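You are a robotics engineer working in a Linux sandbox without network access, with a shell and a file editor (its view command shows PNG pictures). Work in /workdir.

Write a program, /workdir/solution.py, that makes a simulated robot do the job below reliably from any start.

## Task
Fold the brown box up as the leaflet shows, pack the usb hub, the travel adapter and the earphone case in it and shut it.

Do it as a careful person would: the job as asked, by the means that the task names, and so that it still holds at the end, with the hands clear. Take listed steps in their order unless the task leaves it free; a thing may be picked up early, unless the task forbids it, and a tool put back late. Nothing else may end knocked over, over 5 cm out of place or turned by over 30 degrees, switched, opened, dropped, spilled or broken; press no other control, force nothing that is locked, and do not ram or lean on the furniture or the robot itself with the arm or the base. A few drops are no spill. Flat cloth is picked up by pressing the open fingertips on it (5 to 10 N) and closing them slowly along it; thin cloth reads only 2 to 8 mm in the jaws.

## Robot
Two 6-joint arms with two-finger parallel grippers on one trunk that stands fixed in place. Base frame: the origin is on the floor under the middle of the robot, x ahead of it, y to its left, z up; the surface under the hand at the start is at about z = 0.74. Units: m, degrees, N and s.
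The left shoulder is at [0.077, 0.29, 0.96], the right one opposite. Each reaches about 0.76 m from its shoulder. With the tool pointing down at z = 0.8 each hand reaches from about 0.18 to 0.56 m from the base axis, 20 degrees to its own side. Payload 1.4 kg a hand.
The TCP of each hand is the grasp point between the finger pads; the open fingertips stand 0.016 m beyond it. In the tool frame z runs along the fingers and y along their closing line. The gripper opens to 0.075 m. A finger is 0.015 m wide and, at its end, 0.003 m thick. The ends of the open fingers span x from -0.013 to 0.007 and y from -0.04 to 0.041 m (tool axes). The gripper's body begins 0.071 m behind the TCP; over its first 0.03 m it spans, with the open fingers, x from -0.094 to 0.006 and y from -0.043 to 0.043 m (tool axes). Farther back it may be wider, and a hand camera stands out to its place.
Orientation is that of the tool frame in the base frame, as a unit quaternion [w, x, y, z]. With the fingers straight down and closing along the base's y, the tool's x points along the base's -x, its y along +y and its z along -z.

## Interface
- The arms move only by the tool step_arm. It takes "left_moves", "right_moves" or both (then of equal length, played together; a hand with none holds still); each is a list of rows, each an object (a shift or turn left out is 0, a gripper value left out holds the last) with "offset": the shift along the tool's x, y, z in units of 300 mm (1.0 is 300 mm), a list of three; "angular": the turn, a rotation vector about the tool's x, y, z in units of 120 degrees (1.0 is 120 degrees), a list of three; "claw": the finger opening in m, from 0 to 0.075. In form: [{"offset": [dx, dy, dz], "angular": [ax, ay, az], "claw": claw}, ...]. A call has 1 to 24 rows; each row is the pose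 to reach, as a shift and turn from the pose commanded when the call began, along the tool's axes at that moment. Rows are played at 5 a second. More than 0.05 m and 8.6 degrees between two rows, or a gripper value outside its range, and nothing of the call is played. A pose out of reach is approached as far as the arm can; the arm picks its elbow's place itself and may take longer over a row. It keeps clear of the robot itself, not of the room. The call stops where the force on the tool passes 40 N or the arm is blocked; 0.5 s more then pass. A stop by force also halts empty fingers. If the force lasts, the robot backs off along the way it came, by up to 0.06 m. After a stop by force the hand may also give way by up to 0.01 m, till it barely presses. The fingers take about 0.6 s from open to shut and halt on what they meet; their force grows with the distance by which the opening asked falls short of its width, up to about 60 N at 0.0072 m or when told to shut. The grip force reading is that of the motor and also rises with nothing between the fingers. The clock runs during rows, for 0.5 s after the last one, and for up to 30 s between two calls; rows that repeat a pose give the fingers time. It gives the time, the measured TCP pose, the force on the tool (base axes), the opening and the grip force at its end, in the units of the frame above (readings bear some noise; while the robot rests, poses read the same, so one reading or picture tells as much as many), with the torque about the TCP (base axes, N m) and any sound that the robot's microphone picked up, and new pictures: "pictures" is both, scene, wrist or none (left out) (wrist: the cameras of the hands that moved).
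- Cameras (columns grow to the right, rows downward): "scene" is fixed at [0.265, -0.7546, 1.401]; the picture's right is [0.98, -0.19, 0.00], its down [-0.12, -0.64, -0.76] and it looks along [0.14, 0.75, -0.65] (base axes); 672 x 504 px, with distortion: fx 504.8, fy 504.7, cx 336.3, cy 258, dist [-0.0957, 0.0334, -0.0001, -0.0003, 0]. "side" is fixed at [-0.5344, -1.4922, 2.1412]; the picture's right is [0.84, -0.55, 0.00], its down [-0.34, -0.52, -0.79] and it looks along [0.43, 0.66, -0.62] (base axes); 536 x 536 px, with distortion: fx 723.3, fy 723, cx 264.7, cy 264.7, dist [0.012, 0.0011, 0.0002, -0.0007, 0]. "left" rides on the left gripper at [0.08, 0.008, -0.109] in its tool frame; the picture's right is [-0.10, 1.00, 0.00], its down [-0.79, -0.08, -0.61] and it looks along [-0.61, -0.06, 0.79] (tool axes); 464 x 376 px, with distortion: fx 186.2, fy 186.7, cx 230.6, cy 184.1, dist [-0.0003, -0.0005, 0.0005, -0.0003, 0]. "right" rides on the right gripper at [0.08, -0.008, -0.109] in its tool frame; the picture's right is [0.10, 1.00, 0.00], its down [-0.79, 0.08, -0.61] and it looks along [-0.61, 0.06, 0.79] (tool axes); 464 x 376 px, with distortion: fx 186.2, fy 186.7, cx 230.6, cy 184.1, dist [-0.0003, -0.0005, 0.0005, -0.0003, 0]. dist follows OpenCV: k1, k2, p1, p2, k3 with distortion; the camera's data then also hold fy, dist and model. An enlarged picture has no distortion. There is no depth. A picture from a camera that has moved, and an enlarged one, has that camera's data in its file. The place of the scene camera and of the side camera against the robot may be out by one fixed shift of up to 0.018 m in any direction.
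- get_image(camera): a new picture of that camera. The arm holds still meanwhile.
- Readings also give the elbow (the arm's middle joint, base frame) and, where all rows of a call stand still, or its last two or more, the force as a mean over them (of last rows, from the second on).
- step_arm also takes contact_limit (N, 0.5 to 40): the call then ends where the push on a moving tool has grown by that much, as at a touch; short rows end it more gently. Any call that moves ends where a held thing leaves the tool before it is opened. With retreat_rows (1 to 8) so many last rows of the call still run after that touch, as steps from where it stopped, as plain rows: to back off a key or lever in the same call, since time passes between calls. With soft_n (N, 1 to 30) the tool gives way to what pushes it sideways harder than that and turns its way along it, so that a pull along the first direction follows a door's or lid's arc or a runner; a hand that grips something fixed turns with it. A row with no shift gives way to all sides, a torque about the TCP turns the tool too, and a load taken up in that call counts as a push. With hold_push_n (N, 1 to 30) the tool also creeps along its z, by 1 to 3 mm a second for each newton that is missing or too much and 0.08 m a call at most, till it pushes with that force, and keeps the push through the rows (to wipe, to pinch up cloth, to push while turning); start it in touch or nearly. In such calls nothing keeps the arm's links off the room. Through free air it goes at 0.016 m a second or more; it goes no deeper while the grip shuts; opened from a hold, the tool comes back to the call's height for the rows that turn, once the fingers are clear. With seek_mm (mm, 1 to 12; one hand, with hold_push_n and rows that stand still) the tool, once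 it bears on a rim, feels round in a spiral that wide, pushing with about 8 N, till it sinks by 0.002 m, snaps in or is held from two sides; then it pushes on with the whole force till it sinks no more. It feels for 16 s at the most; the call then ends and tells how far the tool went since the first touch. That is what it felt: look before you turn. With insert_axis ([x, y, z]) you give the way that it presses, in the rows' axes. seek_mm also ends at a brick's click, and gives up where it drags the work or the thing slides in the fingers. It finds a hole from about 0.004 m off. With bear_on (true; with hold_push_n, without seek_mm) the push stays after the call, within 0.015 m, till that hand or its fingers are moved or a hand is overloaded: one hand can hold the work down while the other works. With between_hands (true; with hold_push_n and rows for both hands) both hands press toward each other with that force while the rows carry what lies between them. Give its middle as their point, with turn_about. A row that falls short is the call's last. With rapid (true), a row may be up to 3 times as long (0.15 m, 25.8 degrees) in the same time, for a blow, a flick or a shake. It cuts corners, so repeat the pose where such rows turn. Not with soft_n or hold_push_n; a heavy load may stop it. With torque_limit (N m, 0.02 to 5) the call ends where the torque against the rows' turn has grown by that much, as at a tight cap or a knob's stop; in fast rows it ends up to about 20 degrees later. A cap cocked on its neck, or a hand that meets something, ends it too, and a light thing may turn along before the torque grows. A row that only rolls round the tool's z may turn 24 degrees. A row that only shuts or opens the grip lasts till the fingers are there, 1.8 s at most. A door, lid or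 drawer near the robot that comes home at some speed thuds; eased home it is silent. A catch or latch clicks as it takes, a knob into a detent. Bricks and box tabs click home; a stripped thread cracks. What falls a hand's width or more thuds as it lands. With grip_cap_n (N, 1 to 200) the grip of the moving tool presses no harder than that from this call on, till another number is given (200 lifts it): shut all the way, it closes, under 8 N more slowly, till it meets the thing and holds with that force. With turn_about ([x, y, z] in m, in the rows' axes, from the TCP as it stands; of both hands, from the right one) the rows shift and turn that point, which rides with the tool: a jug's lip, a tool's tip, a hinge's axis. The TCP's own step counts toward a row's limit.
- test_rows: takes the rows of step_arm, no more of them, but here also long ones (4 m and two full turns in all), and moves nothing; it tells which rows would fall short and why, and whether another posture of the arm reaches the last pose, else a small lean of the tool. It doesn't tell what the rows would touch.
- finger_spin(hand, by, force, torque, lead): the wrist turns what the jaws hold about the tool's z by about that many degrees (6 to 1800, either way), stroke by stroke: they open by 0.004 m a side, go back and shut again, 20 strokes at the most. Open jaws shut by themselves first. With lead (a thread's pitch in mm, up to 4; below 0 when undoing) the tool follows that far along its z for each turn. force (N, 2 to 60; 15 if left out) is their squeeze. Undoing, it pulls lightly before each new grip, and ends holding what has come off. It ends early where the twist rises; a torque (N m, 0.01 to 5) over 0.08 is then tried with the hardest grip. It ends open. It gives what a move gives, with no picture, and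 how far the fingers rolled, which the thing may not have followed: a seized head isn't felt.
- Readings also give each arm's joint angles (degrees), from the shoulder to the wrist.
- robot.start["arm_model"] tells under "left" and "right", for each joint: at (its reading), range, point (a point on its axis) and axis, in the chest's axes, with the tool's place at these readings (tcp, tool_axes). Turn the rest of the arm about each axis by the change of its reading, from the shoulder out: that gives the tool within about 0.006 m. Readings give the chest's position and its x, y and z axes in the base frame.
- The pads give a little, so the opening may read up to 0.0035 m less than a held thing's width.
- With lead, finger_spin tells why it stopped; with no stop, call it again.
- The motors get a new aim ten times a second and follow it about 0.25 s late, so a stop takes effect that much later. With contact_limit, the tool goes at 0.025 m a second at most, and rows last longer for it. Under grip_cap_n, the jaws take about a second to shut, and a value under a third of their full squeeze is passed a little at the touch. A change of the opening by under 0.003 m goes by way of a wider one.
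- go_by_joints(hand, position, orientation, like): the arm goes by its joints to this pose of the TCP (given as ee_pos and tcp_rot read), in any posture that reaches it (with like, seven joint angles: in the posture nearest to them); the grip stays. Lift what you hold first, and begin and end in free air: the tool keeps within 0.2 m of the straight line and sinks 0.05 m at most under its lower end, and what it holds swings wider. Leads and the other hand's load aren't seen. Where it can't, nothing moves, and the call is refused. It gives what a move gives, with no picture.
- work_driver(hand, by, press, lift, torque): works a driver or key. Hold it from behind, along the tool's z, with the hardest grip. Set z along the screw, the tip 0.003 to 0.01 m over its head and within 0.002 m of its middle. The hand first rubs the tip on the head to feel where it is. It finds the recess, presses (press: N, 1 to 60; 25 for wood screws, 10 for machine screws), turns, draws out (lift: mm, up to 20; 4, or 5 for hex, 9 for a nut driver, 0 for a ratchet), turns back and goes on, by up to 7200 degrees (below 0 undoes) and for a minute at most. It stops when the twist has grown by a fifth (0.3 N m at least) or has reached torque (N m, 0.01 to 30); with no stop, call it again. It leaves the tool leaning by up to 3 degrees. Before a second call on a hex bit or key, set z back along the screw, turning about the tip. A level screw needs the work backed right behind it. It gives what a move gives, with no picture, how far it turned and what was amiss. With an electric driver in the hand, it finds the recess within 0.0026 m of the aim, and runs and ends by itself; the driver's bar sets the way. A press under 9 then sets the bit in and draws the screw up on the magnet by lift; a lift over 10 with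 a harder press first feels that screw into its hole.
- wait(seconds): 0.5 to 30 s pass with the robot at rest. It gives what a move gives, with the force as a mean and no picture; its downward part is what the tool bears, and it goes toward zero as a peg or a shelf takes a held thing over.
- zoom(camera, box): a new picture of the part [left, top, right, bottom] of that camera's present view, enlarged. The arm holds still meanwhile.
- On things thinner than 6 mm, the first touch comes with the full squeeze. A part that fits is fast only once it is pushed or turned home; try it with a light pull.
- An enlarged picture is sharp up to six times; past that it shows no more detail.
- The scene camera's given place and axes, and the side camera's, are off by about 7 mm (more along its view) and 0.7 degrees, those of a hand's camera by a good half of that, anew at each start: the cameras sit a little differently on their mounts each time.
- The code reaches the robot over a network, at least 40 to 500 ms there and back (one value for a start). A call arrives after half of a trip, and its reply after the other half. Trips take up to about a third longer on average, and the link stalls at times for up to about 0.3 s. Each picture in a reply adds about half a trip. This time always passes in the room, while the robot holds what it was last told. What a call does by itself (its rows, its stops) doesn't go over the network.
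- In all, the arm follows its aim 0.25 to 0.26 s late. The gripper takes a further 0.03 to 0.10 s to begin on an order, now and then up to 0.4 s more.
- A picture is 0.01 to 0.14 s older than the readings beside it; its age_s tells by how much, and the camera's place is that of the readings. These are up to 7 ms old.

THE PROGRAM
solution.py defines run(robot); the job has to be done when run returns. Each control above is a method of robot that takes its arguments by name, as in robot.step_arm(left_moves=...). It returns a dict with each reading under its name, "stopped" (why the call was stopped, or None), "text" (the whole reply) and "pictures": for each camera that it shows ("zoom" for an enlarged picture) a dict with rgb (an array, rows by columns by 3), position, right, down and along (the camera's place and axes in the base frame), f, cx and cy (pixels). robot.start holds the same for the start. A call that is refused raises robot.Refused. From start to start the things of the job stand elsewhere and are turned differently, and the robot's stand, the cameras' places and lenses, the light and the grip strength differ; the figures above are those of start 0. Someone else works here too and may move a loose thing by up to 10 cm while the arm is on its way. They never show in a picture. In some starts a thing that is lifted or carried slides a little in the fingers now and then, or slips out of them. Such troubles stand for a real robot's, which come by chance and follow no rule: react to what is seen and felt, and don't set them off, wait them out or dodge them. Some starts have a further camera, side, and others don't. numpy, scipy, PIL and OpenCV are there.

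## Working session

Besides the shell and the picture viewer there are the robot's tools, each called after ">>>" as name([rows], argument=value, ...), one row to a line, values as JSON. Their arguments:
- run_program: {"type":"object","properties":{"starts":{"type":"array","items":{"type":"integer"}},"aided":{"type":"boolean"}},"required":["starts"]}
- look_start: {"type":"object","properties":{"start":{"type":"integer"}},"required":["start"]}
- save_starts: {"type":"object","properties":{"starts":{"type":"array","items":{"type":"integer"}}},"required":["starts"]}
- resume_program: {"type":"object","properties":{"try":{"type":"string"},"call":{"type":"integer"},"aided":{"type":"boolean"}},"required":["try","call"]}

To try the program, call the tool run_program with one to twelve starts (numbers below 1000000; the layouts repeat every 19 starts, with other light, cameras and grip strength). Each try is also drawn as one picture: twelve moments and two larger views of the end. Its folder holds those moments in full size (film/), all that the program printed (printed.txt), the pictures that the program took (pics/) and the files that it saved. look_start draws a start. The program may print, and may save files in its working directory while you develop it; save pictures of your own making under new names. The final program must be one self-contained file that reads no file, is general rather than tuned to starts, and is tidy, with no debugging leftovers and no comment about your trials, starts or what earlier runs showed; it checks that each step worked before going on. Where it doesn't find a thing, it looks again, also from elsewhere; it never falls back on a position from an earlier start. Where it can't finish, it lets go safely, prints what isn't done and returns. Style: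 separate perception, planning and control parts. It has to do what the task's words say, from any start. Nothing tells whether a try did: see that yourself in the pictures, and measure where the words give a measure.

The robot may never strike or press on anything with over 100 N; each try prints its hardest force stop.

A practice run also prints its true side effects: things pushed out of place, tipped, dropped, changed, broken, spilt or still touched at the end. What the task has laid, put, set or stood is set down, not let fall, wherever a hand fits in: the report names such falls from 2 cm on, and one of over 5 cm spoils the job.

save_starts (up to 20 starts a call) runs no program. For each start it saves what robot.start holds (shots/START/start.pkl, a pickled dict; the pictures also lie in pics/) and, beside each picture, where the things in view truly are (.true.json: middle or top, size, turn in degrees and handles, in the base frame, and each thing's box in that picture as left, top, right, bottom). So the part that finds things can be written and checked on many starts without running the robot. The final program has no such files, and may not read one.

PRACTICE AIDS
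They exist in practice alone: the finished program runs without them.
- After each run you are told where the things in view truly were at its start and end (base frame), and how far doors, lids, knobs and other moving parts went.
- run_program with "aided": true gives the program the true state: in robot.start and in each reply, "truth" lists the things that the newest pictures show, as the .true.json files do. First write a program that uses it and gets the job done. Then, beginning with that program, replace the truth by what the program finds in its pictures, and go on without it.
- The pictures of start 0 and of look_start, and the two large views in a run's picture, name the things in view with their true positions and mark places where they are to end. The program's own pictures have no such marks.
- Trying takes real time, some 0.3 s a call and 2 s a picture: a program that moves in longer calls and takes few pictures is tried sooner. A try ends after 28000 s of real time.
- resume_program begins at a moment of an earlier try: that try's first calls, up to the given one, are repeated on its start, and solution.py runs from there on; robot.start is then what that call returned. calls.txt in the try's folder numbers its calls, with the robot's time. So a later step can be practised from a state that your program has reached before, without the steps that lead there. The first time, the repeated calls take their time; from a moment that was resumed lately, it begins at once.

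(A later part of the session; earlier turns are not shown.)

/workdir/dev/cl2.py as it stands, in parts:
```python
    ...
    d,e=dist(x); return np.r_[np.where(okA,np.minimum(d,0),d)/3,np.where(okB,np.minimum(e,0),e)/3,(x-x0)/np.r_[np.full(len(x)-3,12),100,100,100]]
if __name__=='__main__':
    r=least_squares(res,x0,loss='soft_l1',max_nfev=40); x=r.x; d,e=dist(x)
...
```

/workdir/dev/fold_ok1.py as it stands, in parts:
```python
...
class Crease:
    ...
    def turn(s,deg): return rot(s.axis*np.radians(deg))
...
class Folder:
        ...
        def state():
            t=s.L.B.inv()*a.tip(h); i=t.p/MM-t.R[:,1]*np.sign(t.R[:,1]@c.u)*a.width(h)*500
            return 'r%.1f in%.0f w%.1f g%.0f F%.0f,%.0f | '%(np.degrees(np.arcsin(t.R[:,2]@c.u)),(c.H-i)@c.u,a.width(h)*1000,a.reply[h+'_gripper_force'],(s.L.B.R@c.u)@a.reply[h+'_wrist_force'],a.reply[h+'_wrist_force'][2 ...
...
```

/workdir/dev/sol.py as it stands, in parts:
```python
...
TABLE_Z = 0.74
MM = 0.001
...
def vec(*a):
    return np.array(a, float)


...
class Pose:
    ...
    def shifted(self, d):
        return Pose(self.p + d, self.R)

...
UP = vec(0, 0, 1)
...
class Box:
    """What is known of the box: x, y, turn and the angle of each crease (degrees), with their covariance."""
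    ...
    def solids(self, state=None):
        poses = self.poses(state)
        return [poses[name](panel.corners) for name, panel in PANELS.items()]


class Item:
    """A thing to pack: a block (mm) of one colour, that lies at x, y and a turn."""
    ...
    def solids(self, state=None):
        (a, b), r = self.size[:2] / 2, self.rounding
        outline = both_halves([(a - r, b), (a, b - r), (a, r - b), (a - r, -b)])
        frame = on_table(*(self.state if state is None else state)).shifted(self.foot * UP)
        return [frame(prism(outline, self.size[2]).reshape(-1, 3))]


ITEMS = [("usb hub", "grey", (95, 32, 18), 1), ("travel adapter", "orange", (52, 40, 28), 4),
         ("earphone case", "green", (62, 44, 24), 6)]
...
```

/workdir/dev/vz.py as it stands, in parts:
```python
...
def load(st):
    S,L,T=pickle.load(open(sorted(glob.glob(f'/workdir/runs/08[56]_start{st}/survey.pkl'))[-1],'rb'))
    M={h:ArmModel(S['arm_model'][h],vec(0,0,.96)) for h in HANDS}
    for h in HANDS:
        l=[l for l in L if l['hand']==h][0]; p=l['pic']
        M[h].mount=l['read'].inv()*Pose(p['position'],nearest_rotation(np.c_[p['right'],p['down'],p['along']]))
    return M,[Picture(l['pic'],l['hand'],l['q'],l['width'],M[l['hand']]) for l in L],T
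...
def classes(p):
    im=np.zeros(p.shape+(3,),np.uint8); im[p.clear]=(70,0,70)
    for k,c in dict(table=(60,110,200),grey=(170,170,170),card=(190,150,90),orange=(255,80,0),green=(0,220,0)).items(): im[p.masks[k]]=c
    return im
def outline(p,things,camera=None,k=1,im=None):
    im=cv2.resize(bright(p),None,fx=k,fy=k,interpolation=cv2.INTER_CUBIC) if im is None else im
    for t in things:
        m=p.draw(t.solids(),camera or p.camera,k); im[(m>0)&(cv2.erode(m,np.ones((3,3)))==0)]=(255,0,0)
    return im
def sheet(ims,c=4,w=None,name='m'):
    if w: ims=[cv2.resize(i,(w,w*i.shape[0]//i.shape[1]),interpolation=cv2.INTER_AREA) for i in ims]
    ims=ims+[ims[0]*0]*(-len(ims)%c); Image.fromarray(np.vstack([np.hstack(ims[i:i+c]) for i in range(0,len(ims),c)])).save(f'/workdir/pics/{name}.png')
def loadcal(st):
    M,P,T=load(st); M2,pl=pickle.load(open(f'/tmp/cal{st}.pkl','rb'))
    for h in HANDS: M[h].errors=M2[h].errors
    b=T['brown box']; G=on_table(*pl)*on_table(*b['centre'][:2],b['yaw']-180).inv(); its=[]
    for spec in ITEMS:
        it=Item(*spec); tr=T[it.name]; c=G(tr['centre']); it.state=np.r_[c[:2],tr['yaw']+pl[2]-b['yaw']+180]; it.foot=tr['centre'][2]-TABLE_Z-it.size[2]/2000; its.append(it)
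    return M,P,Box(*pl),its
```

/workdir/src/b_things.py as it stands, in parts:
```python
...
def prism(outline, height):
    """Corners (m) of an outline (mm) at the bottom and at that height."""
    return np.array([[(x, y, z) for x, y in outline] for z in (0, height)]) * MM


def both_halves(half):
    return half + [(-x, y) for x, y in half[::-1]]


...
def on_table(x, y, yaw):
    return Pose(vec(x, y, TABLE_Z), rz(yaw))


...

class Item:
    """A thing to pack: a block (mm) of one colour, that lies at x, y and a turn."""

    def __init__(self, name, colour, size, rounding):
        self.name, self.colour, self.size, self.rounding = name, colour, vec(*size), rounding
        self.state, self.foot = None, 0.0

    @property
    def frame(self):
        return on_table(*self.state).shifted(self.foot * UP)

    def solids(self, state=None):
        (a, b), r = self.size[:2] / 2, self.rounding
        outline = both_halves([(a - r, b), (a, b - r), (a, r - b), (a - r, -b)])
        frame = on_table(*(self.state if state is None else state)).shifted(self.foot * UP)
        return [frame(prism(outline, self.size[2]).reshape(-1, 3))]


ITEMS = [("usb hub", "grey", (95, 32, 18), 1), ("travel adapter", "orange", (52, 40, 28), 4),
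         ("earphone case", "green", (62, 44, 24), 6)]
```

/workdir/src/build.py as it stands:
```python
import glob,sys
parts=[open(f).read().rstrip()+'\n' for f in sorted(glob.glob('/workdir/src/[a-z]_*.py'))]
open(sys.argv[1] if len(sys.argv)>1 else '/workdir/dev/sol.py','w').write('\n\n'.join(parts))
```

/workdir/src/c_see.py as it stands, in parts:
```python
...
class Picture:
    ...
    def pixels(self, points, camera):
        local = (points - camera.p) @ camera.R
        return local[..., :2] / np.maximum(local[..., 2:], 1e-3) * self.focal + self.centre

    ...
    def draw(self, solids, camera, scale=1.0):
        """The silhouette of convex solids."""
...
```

```bash
cd /workdir; cat dev/dbg.py; cat dev/geo.py; cat dev/vz.py; cat dev/exp.py; cat dev/t.py; cat dev/t2.py | head -60
```

```text
from core import *
import pickle,os,sys
from PIL import Image
np.set_printoptions(precision=1,suppress=True,linewidth=200)
SHORT={'right side':'Rs','left side':'Ls','right front ear':'Rfe','left front ear':'Lfe','right back ear':'Rbe','left back ear':'Lbe','front wall':'fw','wall top':'top','inner wall':'in','back wall':'bw','lid':'lid','right lid wing':'Rw','left lid wing':'Lw','lid flap':'flap'}
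class Spy:
    quiet=()
    """wraps the robot; counts calls, keeps the truth"""
    def __init__(s,robot):
        s._r=robot; s.seen=set(); s.start=robot.start; s.Refused=robot.Refused; s.n=0; s.truth={}; s.fresh=set(); s.note(robot.start)
    def note(s,r):
        s.fresh=set()
        for t in r.get('truth',[]): s.truth[t['name']]=t; s.fresh.add(t['name'])
        for l in r['text'].split('\n'):
            if not l.startswith(('left_','right_','chest','clock','left joints','right joints','stops so','a new pic','taken')) and 'of its own' not in l and l.strip(): print('  MSG',s.n,l[:200]); s.seen.add(l)
    def __getattr__(s,k):
        def f(**a):
            r=getattr(s._r,k)(**a); s.n+=1; s.note(r); return r
        return f
    def box(s):
        t=s.truth['brown box']; return Pose(t['centre'][:2]+[TABLE_Z],rz(t['yaw']-180))
    def state(s):
        t=s.truth.get('brown box')
        if t is None: return ''
        x=''
        if 'brown box lid' in s.fresh and 'brown box back wall' not in s.fresh:
            l=s.truth['brown box lid']; p=s.box().inv()(l['centre'])*1000; w=np.radians(np.arange(-5,100)); u=w+np.radians(l['now'])
            x=' bw~%d '%(np.argmin(np.hypot(-86.5-51*np.cos(w)-82*np.cos(u)-p[1],1.5+51*np.sin(w)+82*np.sin(u)-p[2]))-5)
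        return x+f"box {t['centre']} {(t['yaw'])%360-180:.0f} tilt {t['tilt']} "+' '.join(f"{v}={s.truth['brown box '+k]['now']:.0f}" for k,v in SHORT.items() if 'brown box '+k in s.fresh and abs(s.truth['brown box '+k]['now'])>0.4 and (v not in s.quiet))
class Lab:
    def __init__(s,robot,st=None,resume=None):
        s.r=Spy(robot); s.shots=[]; s.base=0
        if resume:
            d=pickle.load(open(resume,'rb')); 
            if 'arm_model' not in robot.start: robot.start['arm_model']=d['arm_model']
            s.a=Arms(s.r); s.a.model=d['model']; s.a.command=d['command']; s.a.goal=d['goal']; s.a.force=d['force']; s.B=d['B']; s.r.n=d['n']; s.r.truth={**d['truth'],**s.r.truth}; s.cams=d['cams']
        else:
            s.a=Arms(s.r); cal=pickle.load(open('/workdir/dev/calib.pkl','rb'))
            for h in HANDS:
                s.a.model[h].errors,s.a.model[h].mount=cal[st,h]
            s.a.anchor()
            s.B=s.r.box(); s.cams={k:{x:y for x,y in v.items() if x!='rgb'} for k,v in robot.start['pictures'].items()}
    def mark(s,name):
        pickle.dump(dict(model=s.a.model,command=s.a.command,goal=s.a.goal,force=s.a.force,B=s.B,n=s.r.n,truth=s.r.truth,cams=s.cams,arm_model=s.r.start['arm_model']),open(f'at_{s.r.n}.pkl','wb')); print('MARK',name,s.r.n)
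    def P(s,x,y,z,R): return s.B*Pose(vec(x,y,z)*MM,R)
    def N(s,x,y,z,at=(0,0,0)): return wrench(s.B.R@vec(x,y,z),s.B.R@vec(*at)*MM)
    def say(s,tag='',hands=HANDS):
        o=f'[{s.r.n}] {tag}: '
        for h in hands:
            t=s.B.inv()*s.a.tip(h); g=s.B.inv()*s.a.aim(h); o+=f"{h[0]} {t.p*1000} e{(t.p-g.p)*1000} F{np.round(s.a.reply[h+'_wrist_force']).astype(int)} w{s.a.width(h)*1000:.1f} "
        print(o+s.r.state())
    def view(s,cam='scene',at=(0,0,20),half=0.17,tag=''):
        p=s.cams[cam]; Q=s.B(vec(*at)*MM)-p['position']; z=Q@p['along']; u=p['cx']+p['f']*(Q@p['right'])/z; v=p['cy']+p['f']*(Q@p['down'])/z; w=p['f']*half/z
        W,H=2*p['cx'],2*p['cy']; u=np.clip(u,w,W-w-10); v=np.clip(v,w*.75,H-w*.75-14)
        s.keep(s.r.zoom(camera=cam,box=[float(u-w),float(v-w*.75),float(u+w),float(v+w*.75)])['pictures']['zoom']['rgb'],tag)
    def hand(s,h,tag=''): s.keep(s.r.get_image(camera=h)['pictures'][h]['rgb'],tag)
    def hz(s,h,box,tag=''): s.keep(s.r.zoom(camera=h,box=[float(b) for b in box])['pictures']['zoom']['rgb'],tag)
    def keep(s,im,tag):
        im=im.astype(np.float32); im=np.clip(255*(im/max(60,np.percentile(im,99)))**0.8,0,255).astype(np.uint8)
        im=cv2.resize(im,(400,300),interpolation=cv2.INTER_AREA); cv2.putText(im,f'{s.r.n} {tag}',(4,16),0,0.55,(255,255,0),1); s.shots.append(im)
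    def done(s):
        if not s.shots: return
        c=min(4,len(s.shots)) if len(s.shots)>6 else min(3,len(s.shots)); S=s.shots+[s.shots[0]*0]*(-len(s.shots)%c)
        im=Image.fromarray(np.vstack([np.hstack(S[i:i+c]) for i in range(0,len(S),c)])); im.save('sheet.png')
        try: im.save('/workdir/pics/last.png')
        except Exception as e: print(e)
def guarded(f):
    def run(robot):
        import traceback
        box=[]
        Image.new('RGB',(20,20)).save('/workdir/pics/last.png')
        try: f(robot,box)
        except Exception: print(traceback.format_exc()[-700:])
        for L in box: L.done()
    return run
def probe(L,pairs):
    """pairs of (pose, wrench) for left and right; what test_rows says"""
    a=L.a; moves={}
    for i,h in enumerate(HANDS):
        m=a.model[h]; back=m.read_tcp(a.command[h]).inv(); q=a.goal[h]; rows=[]
        for pr in pairs:
            p,f=pr[i] if isinstance(pr[i],tuple) else (pr[i],FREE)
            q,miss=m.solve(p,q,margin=0.05); s=back*m.read_tcp(q+a.strain(h,q,f))
            rows.append({"offset":(s.p/0.3).tolist(),"angular":(np.degrees(rotvec(s.R))/120).tolist()})
        moves[h+'_moves']=rows
    return L.r._r.test_rows(**moves)['text']
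from core import *
import pickle
SP=np.array([(0,0,0,-5,7,1,1),(0,-10,0,-28,13,1,1),(0,-35,6,-50,14,1,1),(0,-65,8,-60,12,1,1),(0,-92,8,-63,10,1,1),(0,-5,10,-62,17,1,1),(0,-10,30,-88,20,1,0),(0,0,0,-120,32,0,0),(0,0,0,-160,32,0,0),(0,55,0,-125,8,0,0),(0,90,0,-130,17,0,0),(0,-45,0,-100,20,0,0),
 (1,0,0,0,33,0,0),(1,0,0,36,33,0,0),(2,0,0,0,45,0,0),(2,35,0,0,35,0,0),(3,0,0,0,45,0,0),(3,-60,0,0,35,0,0),(3,-120,0,0,35,0,0)],float)
_m=SP[:,5]>0
REAL=(np.r_[SP[:,0],SP[_m,0]].astype(int),np.r_[SP[:,1:4],SP[_m,1:4]*[1,-1,1]],np.r_[SP[:,4],SP[_m,4]],np.r_[SP[:,6],-SP[_m,6]])
*FIT,BODY=pickle.load(open('/workdir/dev/spheres.pkl','rb'))
def frames(m,q):
    tcp,p,a=m.chain(q); u=unit(p[3]-p[2])
    return [tcp*TIP,Pose(p[5],np.c_[a[4],cross(a[5],a[4]),a[5]]),Pose(p[4],np.c_[a[4],a[3],cross(a[4],a[3])]),Pose(p[3],np.c_[u,a[3],cross(u,a[3])])]
def balls(F,w,S):
    l,C,r,j=S; C=C+np.outer(j*w*500,vec(0,1,0))
    return np.array([F[k].p*1000+F[k].R@c for k,c in zip(l,C)]),r
def clearance(M,q,w):
    """real gap, fitted gap, body gap left, right (mm)"""
    F={h:frames(M[h],q[h]) for h in HANDS}; o=[]
    for S in (REAL,FIT):
        (a,r),(b,_)=[balls(F[h],w[h],S) for h in HANDS]
        o.append((np.linalg.norm(a[:,None]-b[None],axis=-1)-r[:,None]-r[None]).min())
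    for c in (a,b):
        dx=c[:,0]-BODY[0]; dz=np.maximum(BODY[1]-c[:,2],c[:,2]-BODY[2])
        o.append((np.where((dx>0)&(dz>0),np.hypot(dx,dz),np.maximum(dx,dz))-r).min())
    return np.array(o)
_s=pickle.load(open('/workdir/shots/0/start.pkl','rb'))
M0={h:ArmModel(_s['arm_model'][h],vec(0,0,.96)) for h in HANDS}
def check(B,l,r,wl=0,wr=0):
    q={};s=''
    for h,p in zip(HANDS,(l,r)):
        q[h],e=M0[h].solve(B*Pose(vec(*p[:3])*MM,p[3]),HOME_JOINTS,margin=0.05)
        s+=f"{h[0]} {np.degrees(q[h]).astype(int)}{' MISS %.0f'%(e*1000) if e>1e-3 else ''} "
    return s+str(clearance(M0,q,{'left':wl,'right':wr}).astype(int))
def worst(B,ls,rs,wl=0,wr=0):
    """least gaps over lists of poses; misses"""
    Q={};miss=0
    for h,ps in zip(HANDS,(ls,rs)):
        Q[h]=[]
        for p in ps:
            q,e=M0[h].solve(B*Pose(vec(*p[:3])*MM,p[3]),HOME_JOINTS,margin=0.05); Q[h].append(q); miss=max(miss,e)
    n=max(len(ls),len(rs))
    c=np.min([clearance(M0,{h:Q[h][min(i,len(Q[h])-1)] for h in HANDS},{'left':wl,'right':wr}) for i in range(n)],0)
    return f"{c.astype(int)}{' MISS %.0f'%(miss*1000) if miss>1e-3 else ''}"
from sol import *
import pickle,glob,time
from PIL import Image
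np.set_printoptions(precision=2,suppress=True,linewidth=200)
def load(st):
    S,L,T=pickle.load(open(sorted(glob.glob(f'/workdir/runs/08[56]_start{st}/survey.pkl'))[-1],'rb'))
    M={h:ArmModel(S['arm_model'][h],vec(0,0,.96)) for h in HANDS}
    for h in HANDS:
        l=[l for l in L if l['hand']==h][0]; p=l['pic']
        M[h].mount=l['read'].inv()*Pose(p['position'],nearest_rotation(np.c_[p['right'],p['down'],p['along']]))
    return M,[Picture(l['pic'],l['hand'],l['q'],l['width'],M[l['hand']]) for l in L],T
def bright(p): return (np.clip(p.rgb/max(90,np.percentile(p.rgb,98)),0,1)**.75*255).astype(np.uint8)
def classes(p):
    im=np.zeros(p.shape+(3,),np.uint8); im[p.clear]=(70,0,70)
    for k,c in dict(table=(60,110,200),grey=(170,170,170),card=(190,150,90),orange=(255,80,0),green=(0,220,0)).items(): im[p.masks[k]]=c
    return im
def outline(p,things,camera=None,k=1,im=None):
    im=cv2.resize(bright(p),None,fx=k,fy=k,interpolation=cv2.INTER_CUBIC) if im is None else im
    for t in things:
        m=p.draw(t.solids(),camera or p.camera,k); im[(m>0)&(cv2.erode(m,np.ones((3,3)))==0)]=(255,0,0)
    return im
def sheet(ims,c=4,w=None,name='m'):
    if w: ims=[cv2.resize(i,(w,w*i.shape[0]//i.shape[1]),interpolation=cv2.INTER_AREA) for i in ims]
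    ims=ims+[ims[0]*0]*(-len(ims)%c); Image.fromarray(np.vstack([np.hstack(ims[i:i+c]) for i in range(0,len(ims),c)])).save(f'/workdir/pics/{name}.png')
def loadcal(st):
    M,P,T=load(st); M2,pl=pickle.load(open(f'/tmp/cal{st}.pkl','rb'))
    for h in HANDS: M[h].errors=M2[h].errors
    b=T['brown box']; G=on_table(*pl)*on_table(*b['centre'][:2],b['yaw']-180).inv(); its=[]
    for spec in ITEMS:
        it=Item(*spec); tr=T[it.name]; c=G(tr['centre']); it.state=np.r_[c[:2],tr['yaw']+pl[2]-b['yaw']+180]; it.foot=tr['centre'][2]-TABLE_Z-it.size[2]/2000; its.append(it)
    return M,P,Box(*pl),its
from core import *
import pickle
def view(h,x,y,z,yaw,lean):
    k=1 if h=='left' else -1
    return Pose(vec(x,k*y,z),rz(k*yaw)@ry(-lean)@DOWN)
V=[((.30,.17,.95,0,0),(.30,.17,.95,0,0)),
((.43,.32,.92,20,22),(.40,.03,.90,-70,12)),
((.43,.20,.91,0,30),(.45,.12,.90,-15,32)),
((.45,.06,.90,-25,32),(.44,.28,.91,0,30)),
((.38,.06,.89,-80,12),(.40,.36,.92,30,15)),
((.38,.17,.89,60,0),(.36,.20,.89,-110,0)),
((.32,.20,.89,-120,0),(.38,.17,.89,60,0)),]
def run(robot):
    a=Arms(robot); a.anchor(); looks=[]; truth={}
    for i,vs in enumerate(V):
        a.follow({h:view(h,*v) for h,v in zip(HANDS,vs)},step=0.04,turn=7,claw={h:0 for h in HANDS},rest=3)
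        for h in HANDS:
            r=robot.get_image(camera=h); r={**a.reply,**r}; truth.update({t['name']:t for t in r['truth']})
            looks.append(dict(hand=h,q=a.links(h),motors=a.motors(h),pic=r['pictures'][h],read=Pose(r[h+'_ee_pos'],from_quat(r[h+'_tcp_rot'])),width=a.width(h),truth={t['name']:t for t in r['truth']}))
    pickle.dump((robot.start,looks,truth),open('survey.pkl','wb'))
from vz import *
ims=[]
for st,i in ((4,1),(14,1),(4,2)):
    M,P,box,its=loadcal(st); it=its[i]
    Q=sorted(P,key=lambda p:-int((p.draw(it.solids(),p.camera)&p.clear).sum()))
    for p in (Q[0],Q[1],Q[3]):
        u,v=np.clip(p.pixels(it.frame(vec(0,0,.01)),p.camera).astype(int),(40,33),(419,340))
        ims+=[outline(p,[it],k=3)[3*v-99:3*v+99,3*u-120:3*u+120],outline(p,[it],k=3,im=cv2.resize(classes(p),None,fx=3,fy=3,interpolation=0))[3*v-99:3*v+99,3*u-120:3*u+120]]
sheet(ims,6)
from vis import *
import sys
np.set_printoptions(precision=2)
D=pickle.load(open('cal.pkl','rb'))
def mount(r,p,h):
    x=A(r[h+'_ee_pos']); Q=q2R(r[h+'_tcp_rot']); c,R=cam_of(p); return Q.T@(c-x),Q.T@R
def sk(v): return A([[0,-v[2],v[1]],[v[2],0,-v[0]],[-v[1],v[0],0]])
for run,st,B in (('007_start0',0,(A([0.357,-0.037,0.74]),-6)),('007_start4',4,(A([0.392,0.022,0.74]),6))):
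  s=pickle.load(open(f'../shots/{st}/start.pkl','rb'))
  for h in HANDS:
    K=Kin(s['arm_model'][h])
    M=[mount(r,p,h) for r,p,F,c in D[run,h]]; mc=np.mean([m[0] for m in M],0); mR=ortho(np.mean([m[1] for m in M],0))
    dat=[]
    for r,p,F,c in D[run,h]:
        c0,R0=cam_of(p); Q=R0@mR.T; x=c0-Q@mc
        q=K.ik(x,Q,c[h][1])[0]
        if np.abs(q-c[h][1]).max()>0.1: continue
        _,_,J,P,Ax=K.fk(q,True)
        m=[(P[1]+P[2])/2,(P[2]+P[3])/2,P[4],x+Q@[-0.044,0,-0.1]]; ms=[1.4,1.0,0.7,0.9]; first=[2,3,4,6]
        tau=np.zeros(6)
        for mm,w,f in zip(m,ms,first):
            for j in range(f): tau[j]+=Ax[j]@np.cross(mm-P[j],[0,0,-9.81*w])
        dat.append((q,tau,np.sign(c[h][0]-q),F))
    print(run,h,len(dat))
    names=dict(o=6,c=6,g=6,b=6,B=1,s=6,t=3,r=3,l=2,w=6,z=12)
    for mode in ('oc','ocB','ocBt','ocBr','ocBtr','ocBtg','ocBtrg','ocBtrgl','ocBtrgs','ocBtrgw','ocBtrgz','ocbtrg'):
        sig=np.concatenate([{'o':[.15]*6,'c':[.005]*3+[.01]*3,'g':[.01]*6,'b':[.005]*6,'B':[.005],'s':[.02]*6,'t':[.02]*3,'r':[.02]*3,'l':[.005]*2,'w':[.01]*6,'z':[.01]*12}[k] for k in mode])
        def res(x,rep=False):
            y={k:np.zeros(n) for k,n in names.items()}; i=0
            for k in mode: y[k]=x[i:i+names[k]]; i+=names[k]
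            out=[];E=[]
            for q,tau,sg,F in dat:
                qq=q+y['o']+y['g']*tau+(y['b']+y['B'])*sg+y['s']*(q-np.radians([30,30,90,50,90,30]))+y['z'][:6]*np.sin(q)+y['z'][6:]*np.cos(q)
                p,R,_,P,Ax=K.fk(qq,True)
                p=p+y['l'][0]*(P[2]-P[1])/.264+y['l'][1]*(P[3]-P[2])/.25
                for j in range(1,4):
                    T=Rv(np.cross(Ax[j],[0,0,1])*y['w'][j-1]+A([0,0,1])*y['w'][j+2]); p=P[j]+T@(p-P[j]); R=T@R
                T=Rv(y['r']); o=K.pt[0]; p=o+T@(p-o)+y['t']; R=T@R
                c=p+R@(mc+y['c'][:3]); Rc=R@Rv(y['c'][3:])@mR
                e=np.r_[F['c']-c,rv(F['R']@Rc.T)]; E.append(e)
                if 'L' not in F: F['L']=np.linalg.cholesky(np.linalg.inv(np.linalg.inv(F['H'])*0.3**2+np.diag([0.0003**2]*3+[0.001**2]*3))).T
                out.append(F['L']@e)
            if rep: return A(E),y
            return np.concatenate(out+[x/sig])
        x=np.zeros(len(sig))
        for it in range(3):
            r=res(x); J=np.stack([(res(x+e)-r)/1e-6 for e in np.eye(len(x))*1e-6],1); x-=np.linalg.lstsq(J,r,rcond=None)[0]
        E,y=res(x,True)
        print('  ',mode.ljust(9),'cost',round((res(x)**2).sum()/2),'rms mm',E[:,:3].std(0)*1000,'deg',np.degrees(E[:,3:].std(0)))
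        if mode in('ocBt','ocBtrg'): print('       ',*[f"{k} {y[k]*(1000 if k in 'tl' else 57.3) if k!='c' else y[k]*np.r_[[1000]*3,[57.3]*3]}" for k in mode])
```

```bash
cd /workdir; ls shots/0 shots/0/pics; python - <<'E'
import json,glob
for st in range(19):
    f=glob.glob(f'shots/{st}/pics/*scene.true.json')[0]
    d=json.load(open(f))
    if st==0:
        print(json.dumps(d)[:2500])
E
```

```text
shots/0:
pics
start.pkl

shots/0/pics:
000_left.json
000_left.png
000_left.true.json
000_right.json
000_right.png
000_right.true.json
000_scene.json
000_scene.png
000_scene.true.json
000_side.json
000_side.png
000_side.true.json
{"time_s": 0.0, "things": [{"name": "brown box", "centre": [0.357, -0.037, 0.741], "size": [0.163, 0.173, 0.003], "yaw": 174.0, "tilt": 0, "foot_top_z": [0.74, 0.743], "box": [265, 237, 355, 300]}, {"name": "usb hub", "centre": [0.577, 0.141, 0.749], "size": [0.095, 0.032, 0.018], "yaw": -31.0, "tilt": 0, "foot_top_z": [0.74, 0.758], "box": [370, 191, 413, 212]}, {"name": "brown box inside", "top": [0.357, -0.039, 0.743], "size": [0.136, 0.136], "yaw": 174.0}, {"name": "travel adapter", "centre": [0.551, -0.027, 0.754], "size": [0.052, 0.04, 0.028], "yaw": 99.0, "tilt": 0, "foot_top_z": [0.74, 0.768], "box": [388, 234, 417, 261]}, {"name": "earphone case", "centre": [0.551, -0.166, 0.752], "size": [0.062, 0.044, 0.024], "yaw": 84.0, "tilt": 0, "foot_top_z": [0.74, 0.764], "box": [409, 281, 438, 311]}, {"name": "brown box right front ear", "centre": [0.262, 0.085, 0.741], "handles": [[0.268, 0.107, 0.741]], "moves": "turns", "axis": [0.99, -0.1, 0.0], "pivot": [0.258, 0.056, 0.741], "now": -0.0, "shut_open": [90.0, 0.0], "box": [243, 224, 265, 243]}, {"name": "brown box back wall", "centre": [0.346, -0.149, 0.741], "moves": "turns", "axis": [-0.99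, 0.1, 0.0], "pivot": [0.348, -0.124, 0.741], "now": -0.0, "shut_open": [90.0, 0.0], "box": [265, 295, 358, 322]}, {"name": "brown box inner wall", "centre": [0.374, 0.131, 0.741], "handles": [[0.376, 0.148, 0.741]], "moves": "turns", "axis": [0.99, -0.1, 0.0], "pivot": [0.372, 0.106, 0.741], "now": -0.0, "shut_open": [90.0, 0.0], "box": [269, 208, 341, 224]}, {"name": "brown box wall top", "centre": [0.371, 0.103, 0.741], "moves": "turns", "axis": [0.99, -0.1, 0.0], "pivot": [0.371, 0.1, 0.741], "now": -0.0, "shut_open": [90.0, 0.0], "box": [268, 221, 341, 226]}, {"name": "brown box right back ear", "centre": [0.239, -0.138, 0.741], "handles": [[0.241, -0.16, 0.741]], "moves": "turns", "axis": [-0.99, 0.1, 0.0], "pivot": [0.241, -0.109, 0.741], "now": 0.0, "shut_open": [90.0, 0.0], "box": [238, 299, 264, 325]}, {"name": "brown box front wall", "centre": [0.368, 0.074, 0.741], "moves": "turns", "axis": [0.99, -0.1, 0.0], "pivot": [0.366, 0.049, 0.741], "now": -0.0, "shut_open": [90.0, 0.0], "box": [266, 222, 345, 241]}, {"name": "brown box lid", "centre": [0.335, -0.256, 0.741], "moves": "turns", "axis": [-0.99, 0.1, 0.0], "pivot": [0.343, -0.174, 0.741], "now": 0.0, "shut_open": [90.0, 0.0], "box": [266, 315, 369, 402]}, {"name": "brown box right lid wing", "centre": [0.238, -0.249, 0.741], "handles": [[0.222, -0.
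```

```bash
cd /workdir; cat > dev/lay.py <<'E'
from vz import *
import json
def layout(st):
    T={}
    for f in glob.glob(f'/workdir/shots/{st}/pics/*.true.json'):
        T.update({t['name']:t for t in json.load(open(f))['things']})
    b=T['brown box']; box=Box(*b['centre'][:2],(b['yaw'])%360-180); its=[]
    for spec in ITEMS:
        it=Item(*spec); tr=T[it.name]; it.state=np.r_[tr['centre'][:2],tr['yaw']]; it.foot=tr['foot_top_z'][0]-TABLE_Z; its.append(it)
    return box,its,T
if __name__=='__main__':
    ims=[]
    for st in range(19):
        box,its,T=layout(st)
        print(st,box.state[:3],[(np.round(i.state,2).tolist(),round(i.foot*1000)) for i in its],[(k,t.get('centre'),t.get('size'),t.get('yaw')) for k,t in T.items() if 'brown' not in k and k not in [i.name for i in its]])
        im=np.full((220,400,3),255,np.uint8)
        px=lambda p: np.round(np.c_[200-p[:,1]*330,250-p[:,0]*330]).astype(np.int32)
        for s in box.solids(): cv2.fillConvexPoly(im,cv2.convexHull(px(s)),(200,160,110)); cv2.polylines(im,[cv2.convexHull(px(s))],True,(120,90,50))
        for it,c in zip(its,((90,90,90),(255,100,0),(0,170,0))): cv2.fillConvexPoly(im,cv2.convexHull(px(it.solids()[0])),c)
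        for k in (-1,1): cv2.circle(im,tuple(px(np.array([[.08,k*.3]]))[0].tolist()),int(.46*330),(0,0,255))
        cv2.putText(im,str(st),(4,16),0,.6,(0,0,0)); cv2.rectangle(im,(0,0),(399,219),(0,0,0)); ims.append(im)
    sheet(ims,4)
E
cd dev; python lay.py
```

```text
0 [ 0.36 -0.04 -6.  ] [([0.58, 0.14, -31.0], 0), ([0.55, -0.03, 99.0], 0), ([0.55, -0.17, 84.0], 0)] []
1 [ 0.36 -0.1   5.  ] [([0.55, 0.06, 100.0], 0), ([0.58, 0.18, -69.0], 0), ([0.56, -0.27, 179.0], 0)] [('door lever', [0.089, 0.514, 1.021], None, None)]
2 [ 0.4  -0.04 27.  ] [([0.59, 0.23, 70.0], 0), ([0.6, 0.04, -133.0], 0), ([0.6, -0.16, 119.0], 0)] []
3 [0.38 0.28 2.  ] [([0.51, 0.24, -107.0], 3), ([0.53, 0.13, -147.0], 0), ([0.53, 0.01, -94.0], 0)] []
4 [0.39 0.02 6.  ] [([0.6, 0.12, 83.0], 0), ([0.61, -0.21, 64.0], 0), ([0.59, -0.07, -91.0], 0)] []
5 [ 0.34 -0.06 28.  ] [([0.52, 0.18, -92.0], 0), ([0.54, 0.03, -122.0], 0), ([0.53, -0.23, -67.0], 3)] []
6 [ 0.3  0.  23. ] [([0.51, 0.15, 61.0], 0), ([0.52, 0.05, 24.0], 0), ([0.59, -0.17, 66.0], 0)] []
7 [  0.37   0.02 -14.  ] [([0.53, 0.24, 126.0], 0), ([0.53, -0.09, -51.0], 0), ([0.53, -0.24, -70.0], 0)] []
8 [ 0.32  0.   11.  ] [([0.47, 0.34, 60.0], 0), ([0.53, 0.15, -97.0], 0), ([0.53, -0.1, 6.0], 0)] []
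9 [  0.31   0.   -33.  ] [([0.52, 0.1, -177.0], 0), ([0.51, -0.04, 167.0], 0), ([0.45, -0.26, 38.0], 0)] []
10 [ 0.4   0.05 18.  ] [([0.6, 0.2, 95.0], 0), ([0.58, 0.11, 100.0], 0), ([0.59, -0.06, -165.0], 0)] []
11 [0.34 0.01 7.  ] [([0.57, 0.15, -62.0], 0), ([0.48, 0.31, -91.0], 0), ([0.57, -0.02, 65.0], 0)] []
12 [  0.35   0.06 -11.  ] [([0.53, 0.19, 80.0], 0), ([0.55, -0.2, -66.0], 0), ([0.52, 0.05, -49.0], 0)] []
13 [ 0.3  0.1 22. ] [([0.48, 0.27, 13.0], 0), ([0.51, 0.02, -86.0], 0), ([0.52, -0.26, 42.0], 0)] []
14 [ 0.38  0.02 18.  ] [([0.55, -0.07, 108.0], 0), ([0.56, -0.28, -99.0], 0), ([0.49, -0.25, 83.0], 3)] [('lattice grid', [0.362, -0.545, 0.749], [0.255, 0.161, 0.018], 0.0)]
15 [ 0.37  0.15 19.  ] [([0.51, 0.42, 18.0], 0), ([0.55, 0.03, 121.0], 0), ([0.52, -0.13, 125.0], 3)] [('lattice grid', [0.362, -0.395, 0.749], [0.255, 0.161, 0.018], 0.0)]
16 [ 0.35 -0.1  12.  ] [([0.51, 0.12, -105.0], 0), ([0.55, -0.01, 177.0], 0), ([0.52, -0.25, -59.0], 0)] []
17 [  0.36   0.14 -14.  ] [([0.54, 0.16, 18.0], 0), ([0.54, 0.07, -134.0], 0), ([0.53, -0.15, -69.0], 0)] []
18 [ 0.32  0.05 -2.  ] [([0.53, 0.22, -22.0], 0), ([0.52, 0.04, -100.0], 0), ([0.53, -0.08, -64.0], 0)] []
```

View /workdir/pics/m.png

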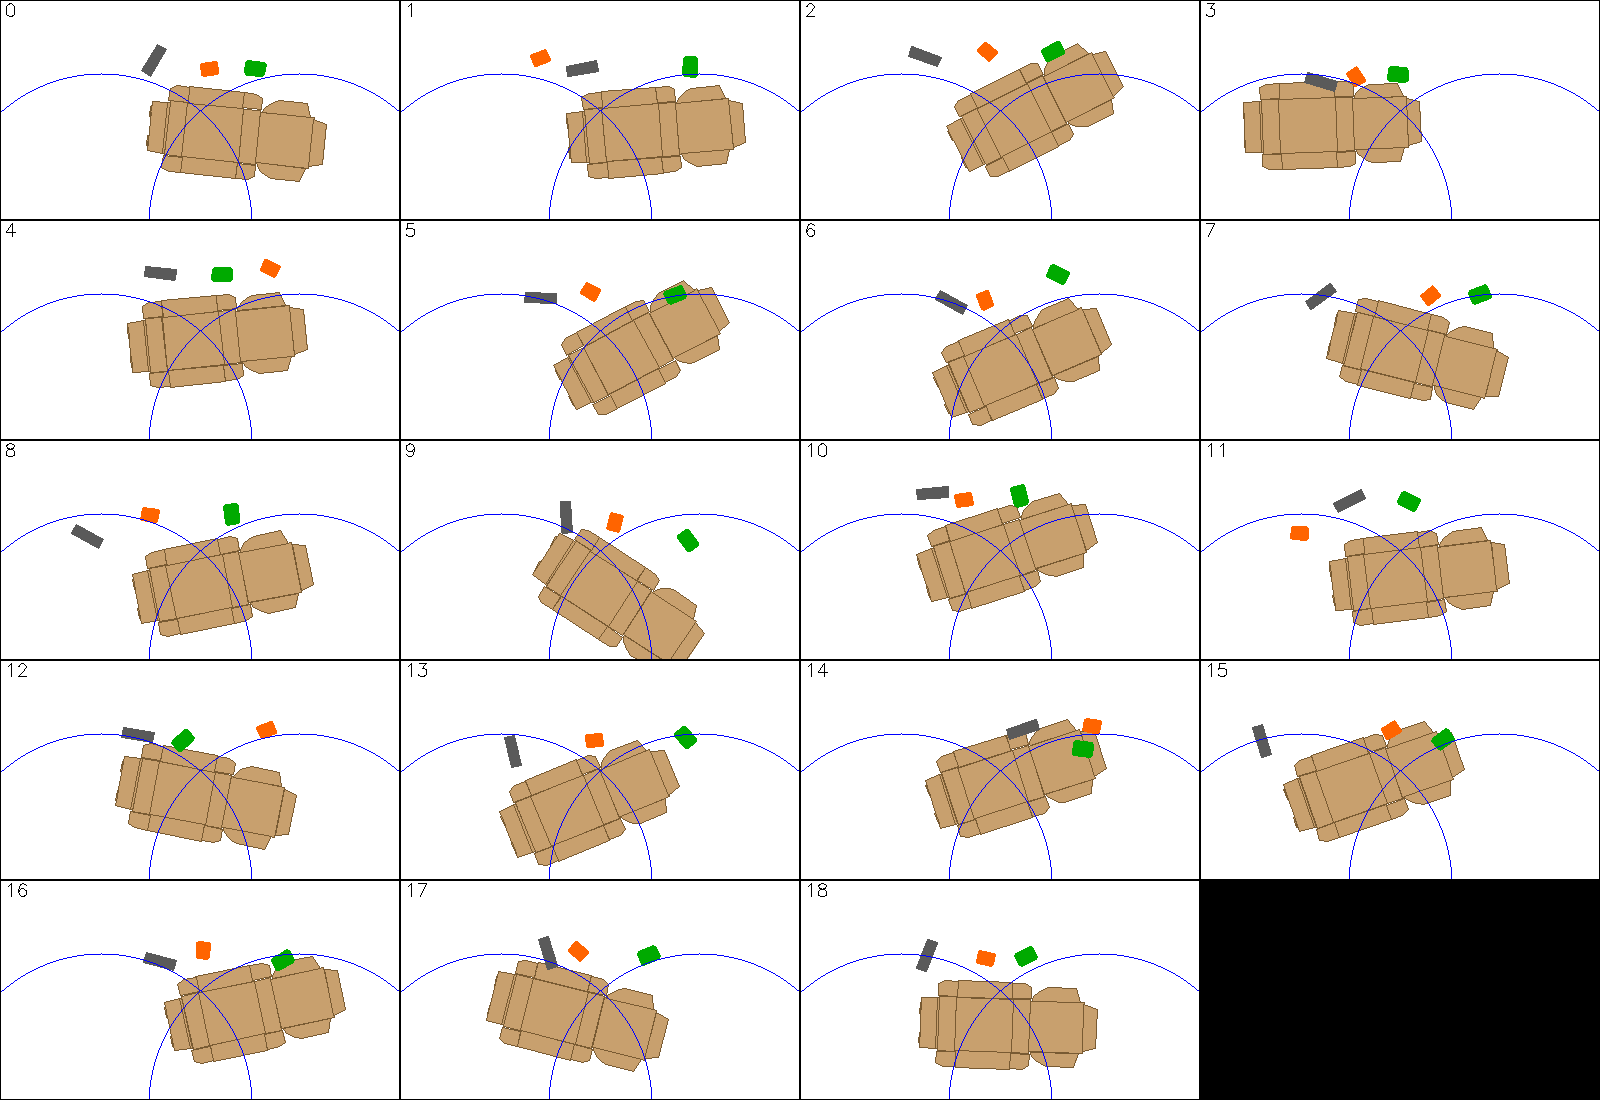

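```bash
cd /workdir; ls /tmp/cal*.pkl; python - <<'E'
import re
s=open('src/b_things.py').read()
i=s.index('class Item:')
s=s[:i]+'''class Item:
    """A thing to pack: a block (mm) that lies at x, y and a turn.

    The part that shows its colour is given by the rounding of its corners and its insets at some heights."""

    def __init__(self, name, colour, size, rounding, insets):
        self.name, self.colour, self.size = name, colour, vec(*size)
        self.state, self.foot = None, 0.0
        self.shape = MM * np.array([(u * (size[0] / 2 - rounding + r * c), v * (size[1] / 2 - rounding + r * s), z)
                                    for z, r in [(z, rounding - inset) for z, inset in insets.items()]
                                    for c, s in ((1, 0.27), (0.73, 0.73), (0.27, 1)) for u in (-1, 1) for v in (-1, 1)])

    @property
    def frame(self):
        return on_table(*self.state).shifted(self.foot * UP)

    def solids(self, state=None):
        return [on_table(*(self.state if state is None else state)).shifted(self.foot * UP)(self.shape)]

    def block(self, state=None):
        a, b = self.size[:2] / 2
        corners = prism(both_halves([(a, b), (a, -b)]), self.size[2]).reshape(-1, 3)
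        return on_table(*(self.state if state is None else state)).shifted(self.foot * UP)(corners)


ITEMS = [("usb hub", "grey", (95, 32, 18), 3, {16: 0.5, 18: 1}),
         ("travel adapter", "orange", (52, 40, 28), 6, {1: 3, 4: 1, 24: 1, 27: 3}),
         ("earphone case", "green", (62, 44, 24), 14, {1: 7, 7: 1, 17: 1, 23: 7})]
'''
open('src/b_things.py','w').write(s)
E
python src/build.py; cd dev; cat > t.py <<'E'
from vz import *
ims=[]
for st,i in ((4,0),(14,0),(9,0),(4,1),(14,1),(4,2),(16,2)):
    M,P,box,its=loadcal(st); it=its[i]
    Q=sorted(P,key=lambda p:-int((p.draw(it.solids(),p.camera)&p.clear).sum()))
    for p in (Q[0],Q[1],Q[3]):
        u,v=np.clip(p.pixels(it.frame(vec(0,0,.01)),p.camera).astype(int),(60,45),(399,330))
        ims+=[outline(p,[it],k=2)[2*v-80:2*v+80,2*u-120:2*u+120],outline(p,[it],k=2,im=cv2.resize(classes(p),None,fx=2,fy=2,interpolation=0))[2*v-80:2*v+80,2*u-120:2*u+120]]
sheet(ims,6)
E
python t.py
```

```text
/tmp/cal1.pkl
/tmp/cal12.pkl
/tmp/cal14.pkl
/tmp/cal16.pkl
/tmp/cal17.pkl
/tmp/cal3.pkl
/tmp/cal4.pkl
/tmp/cal9.pkl
```

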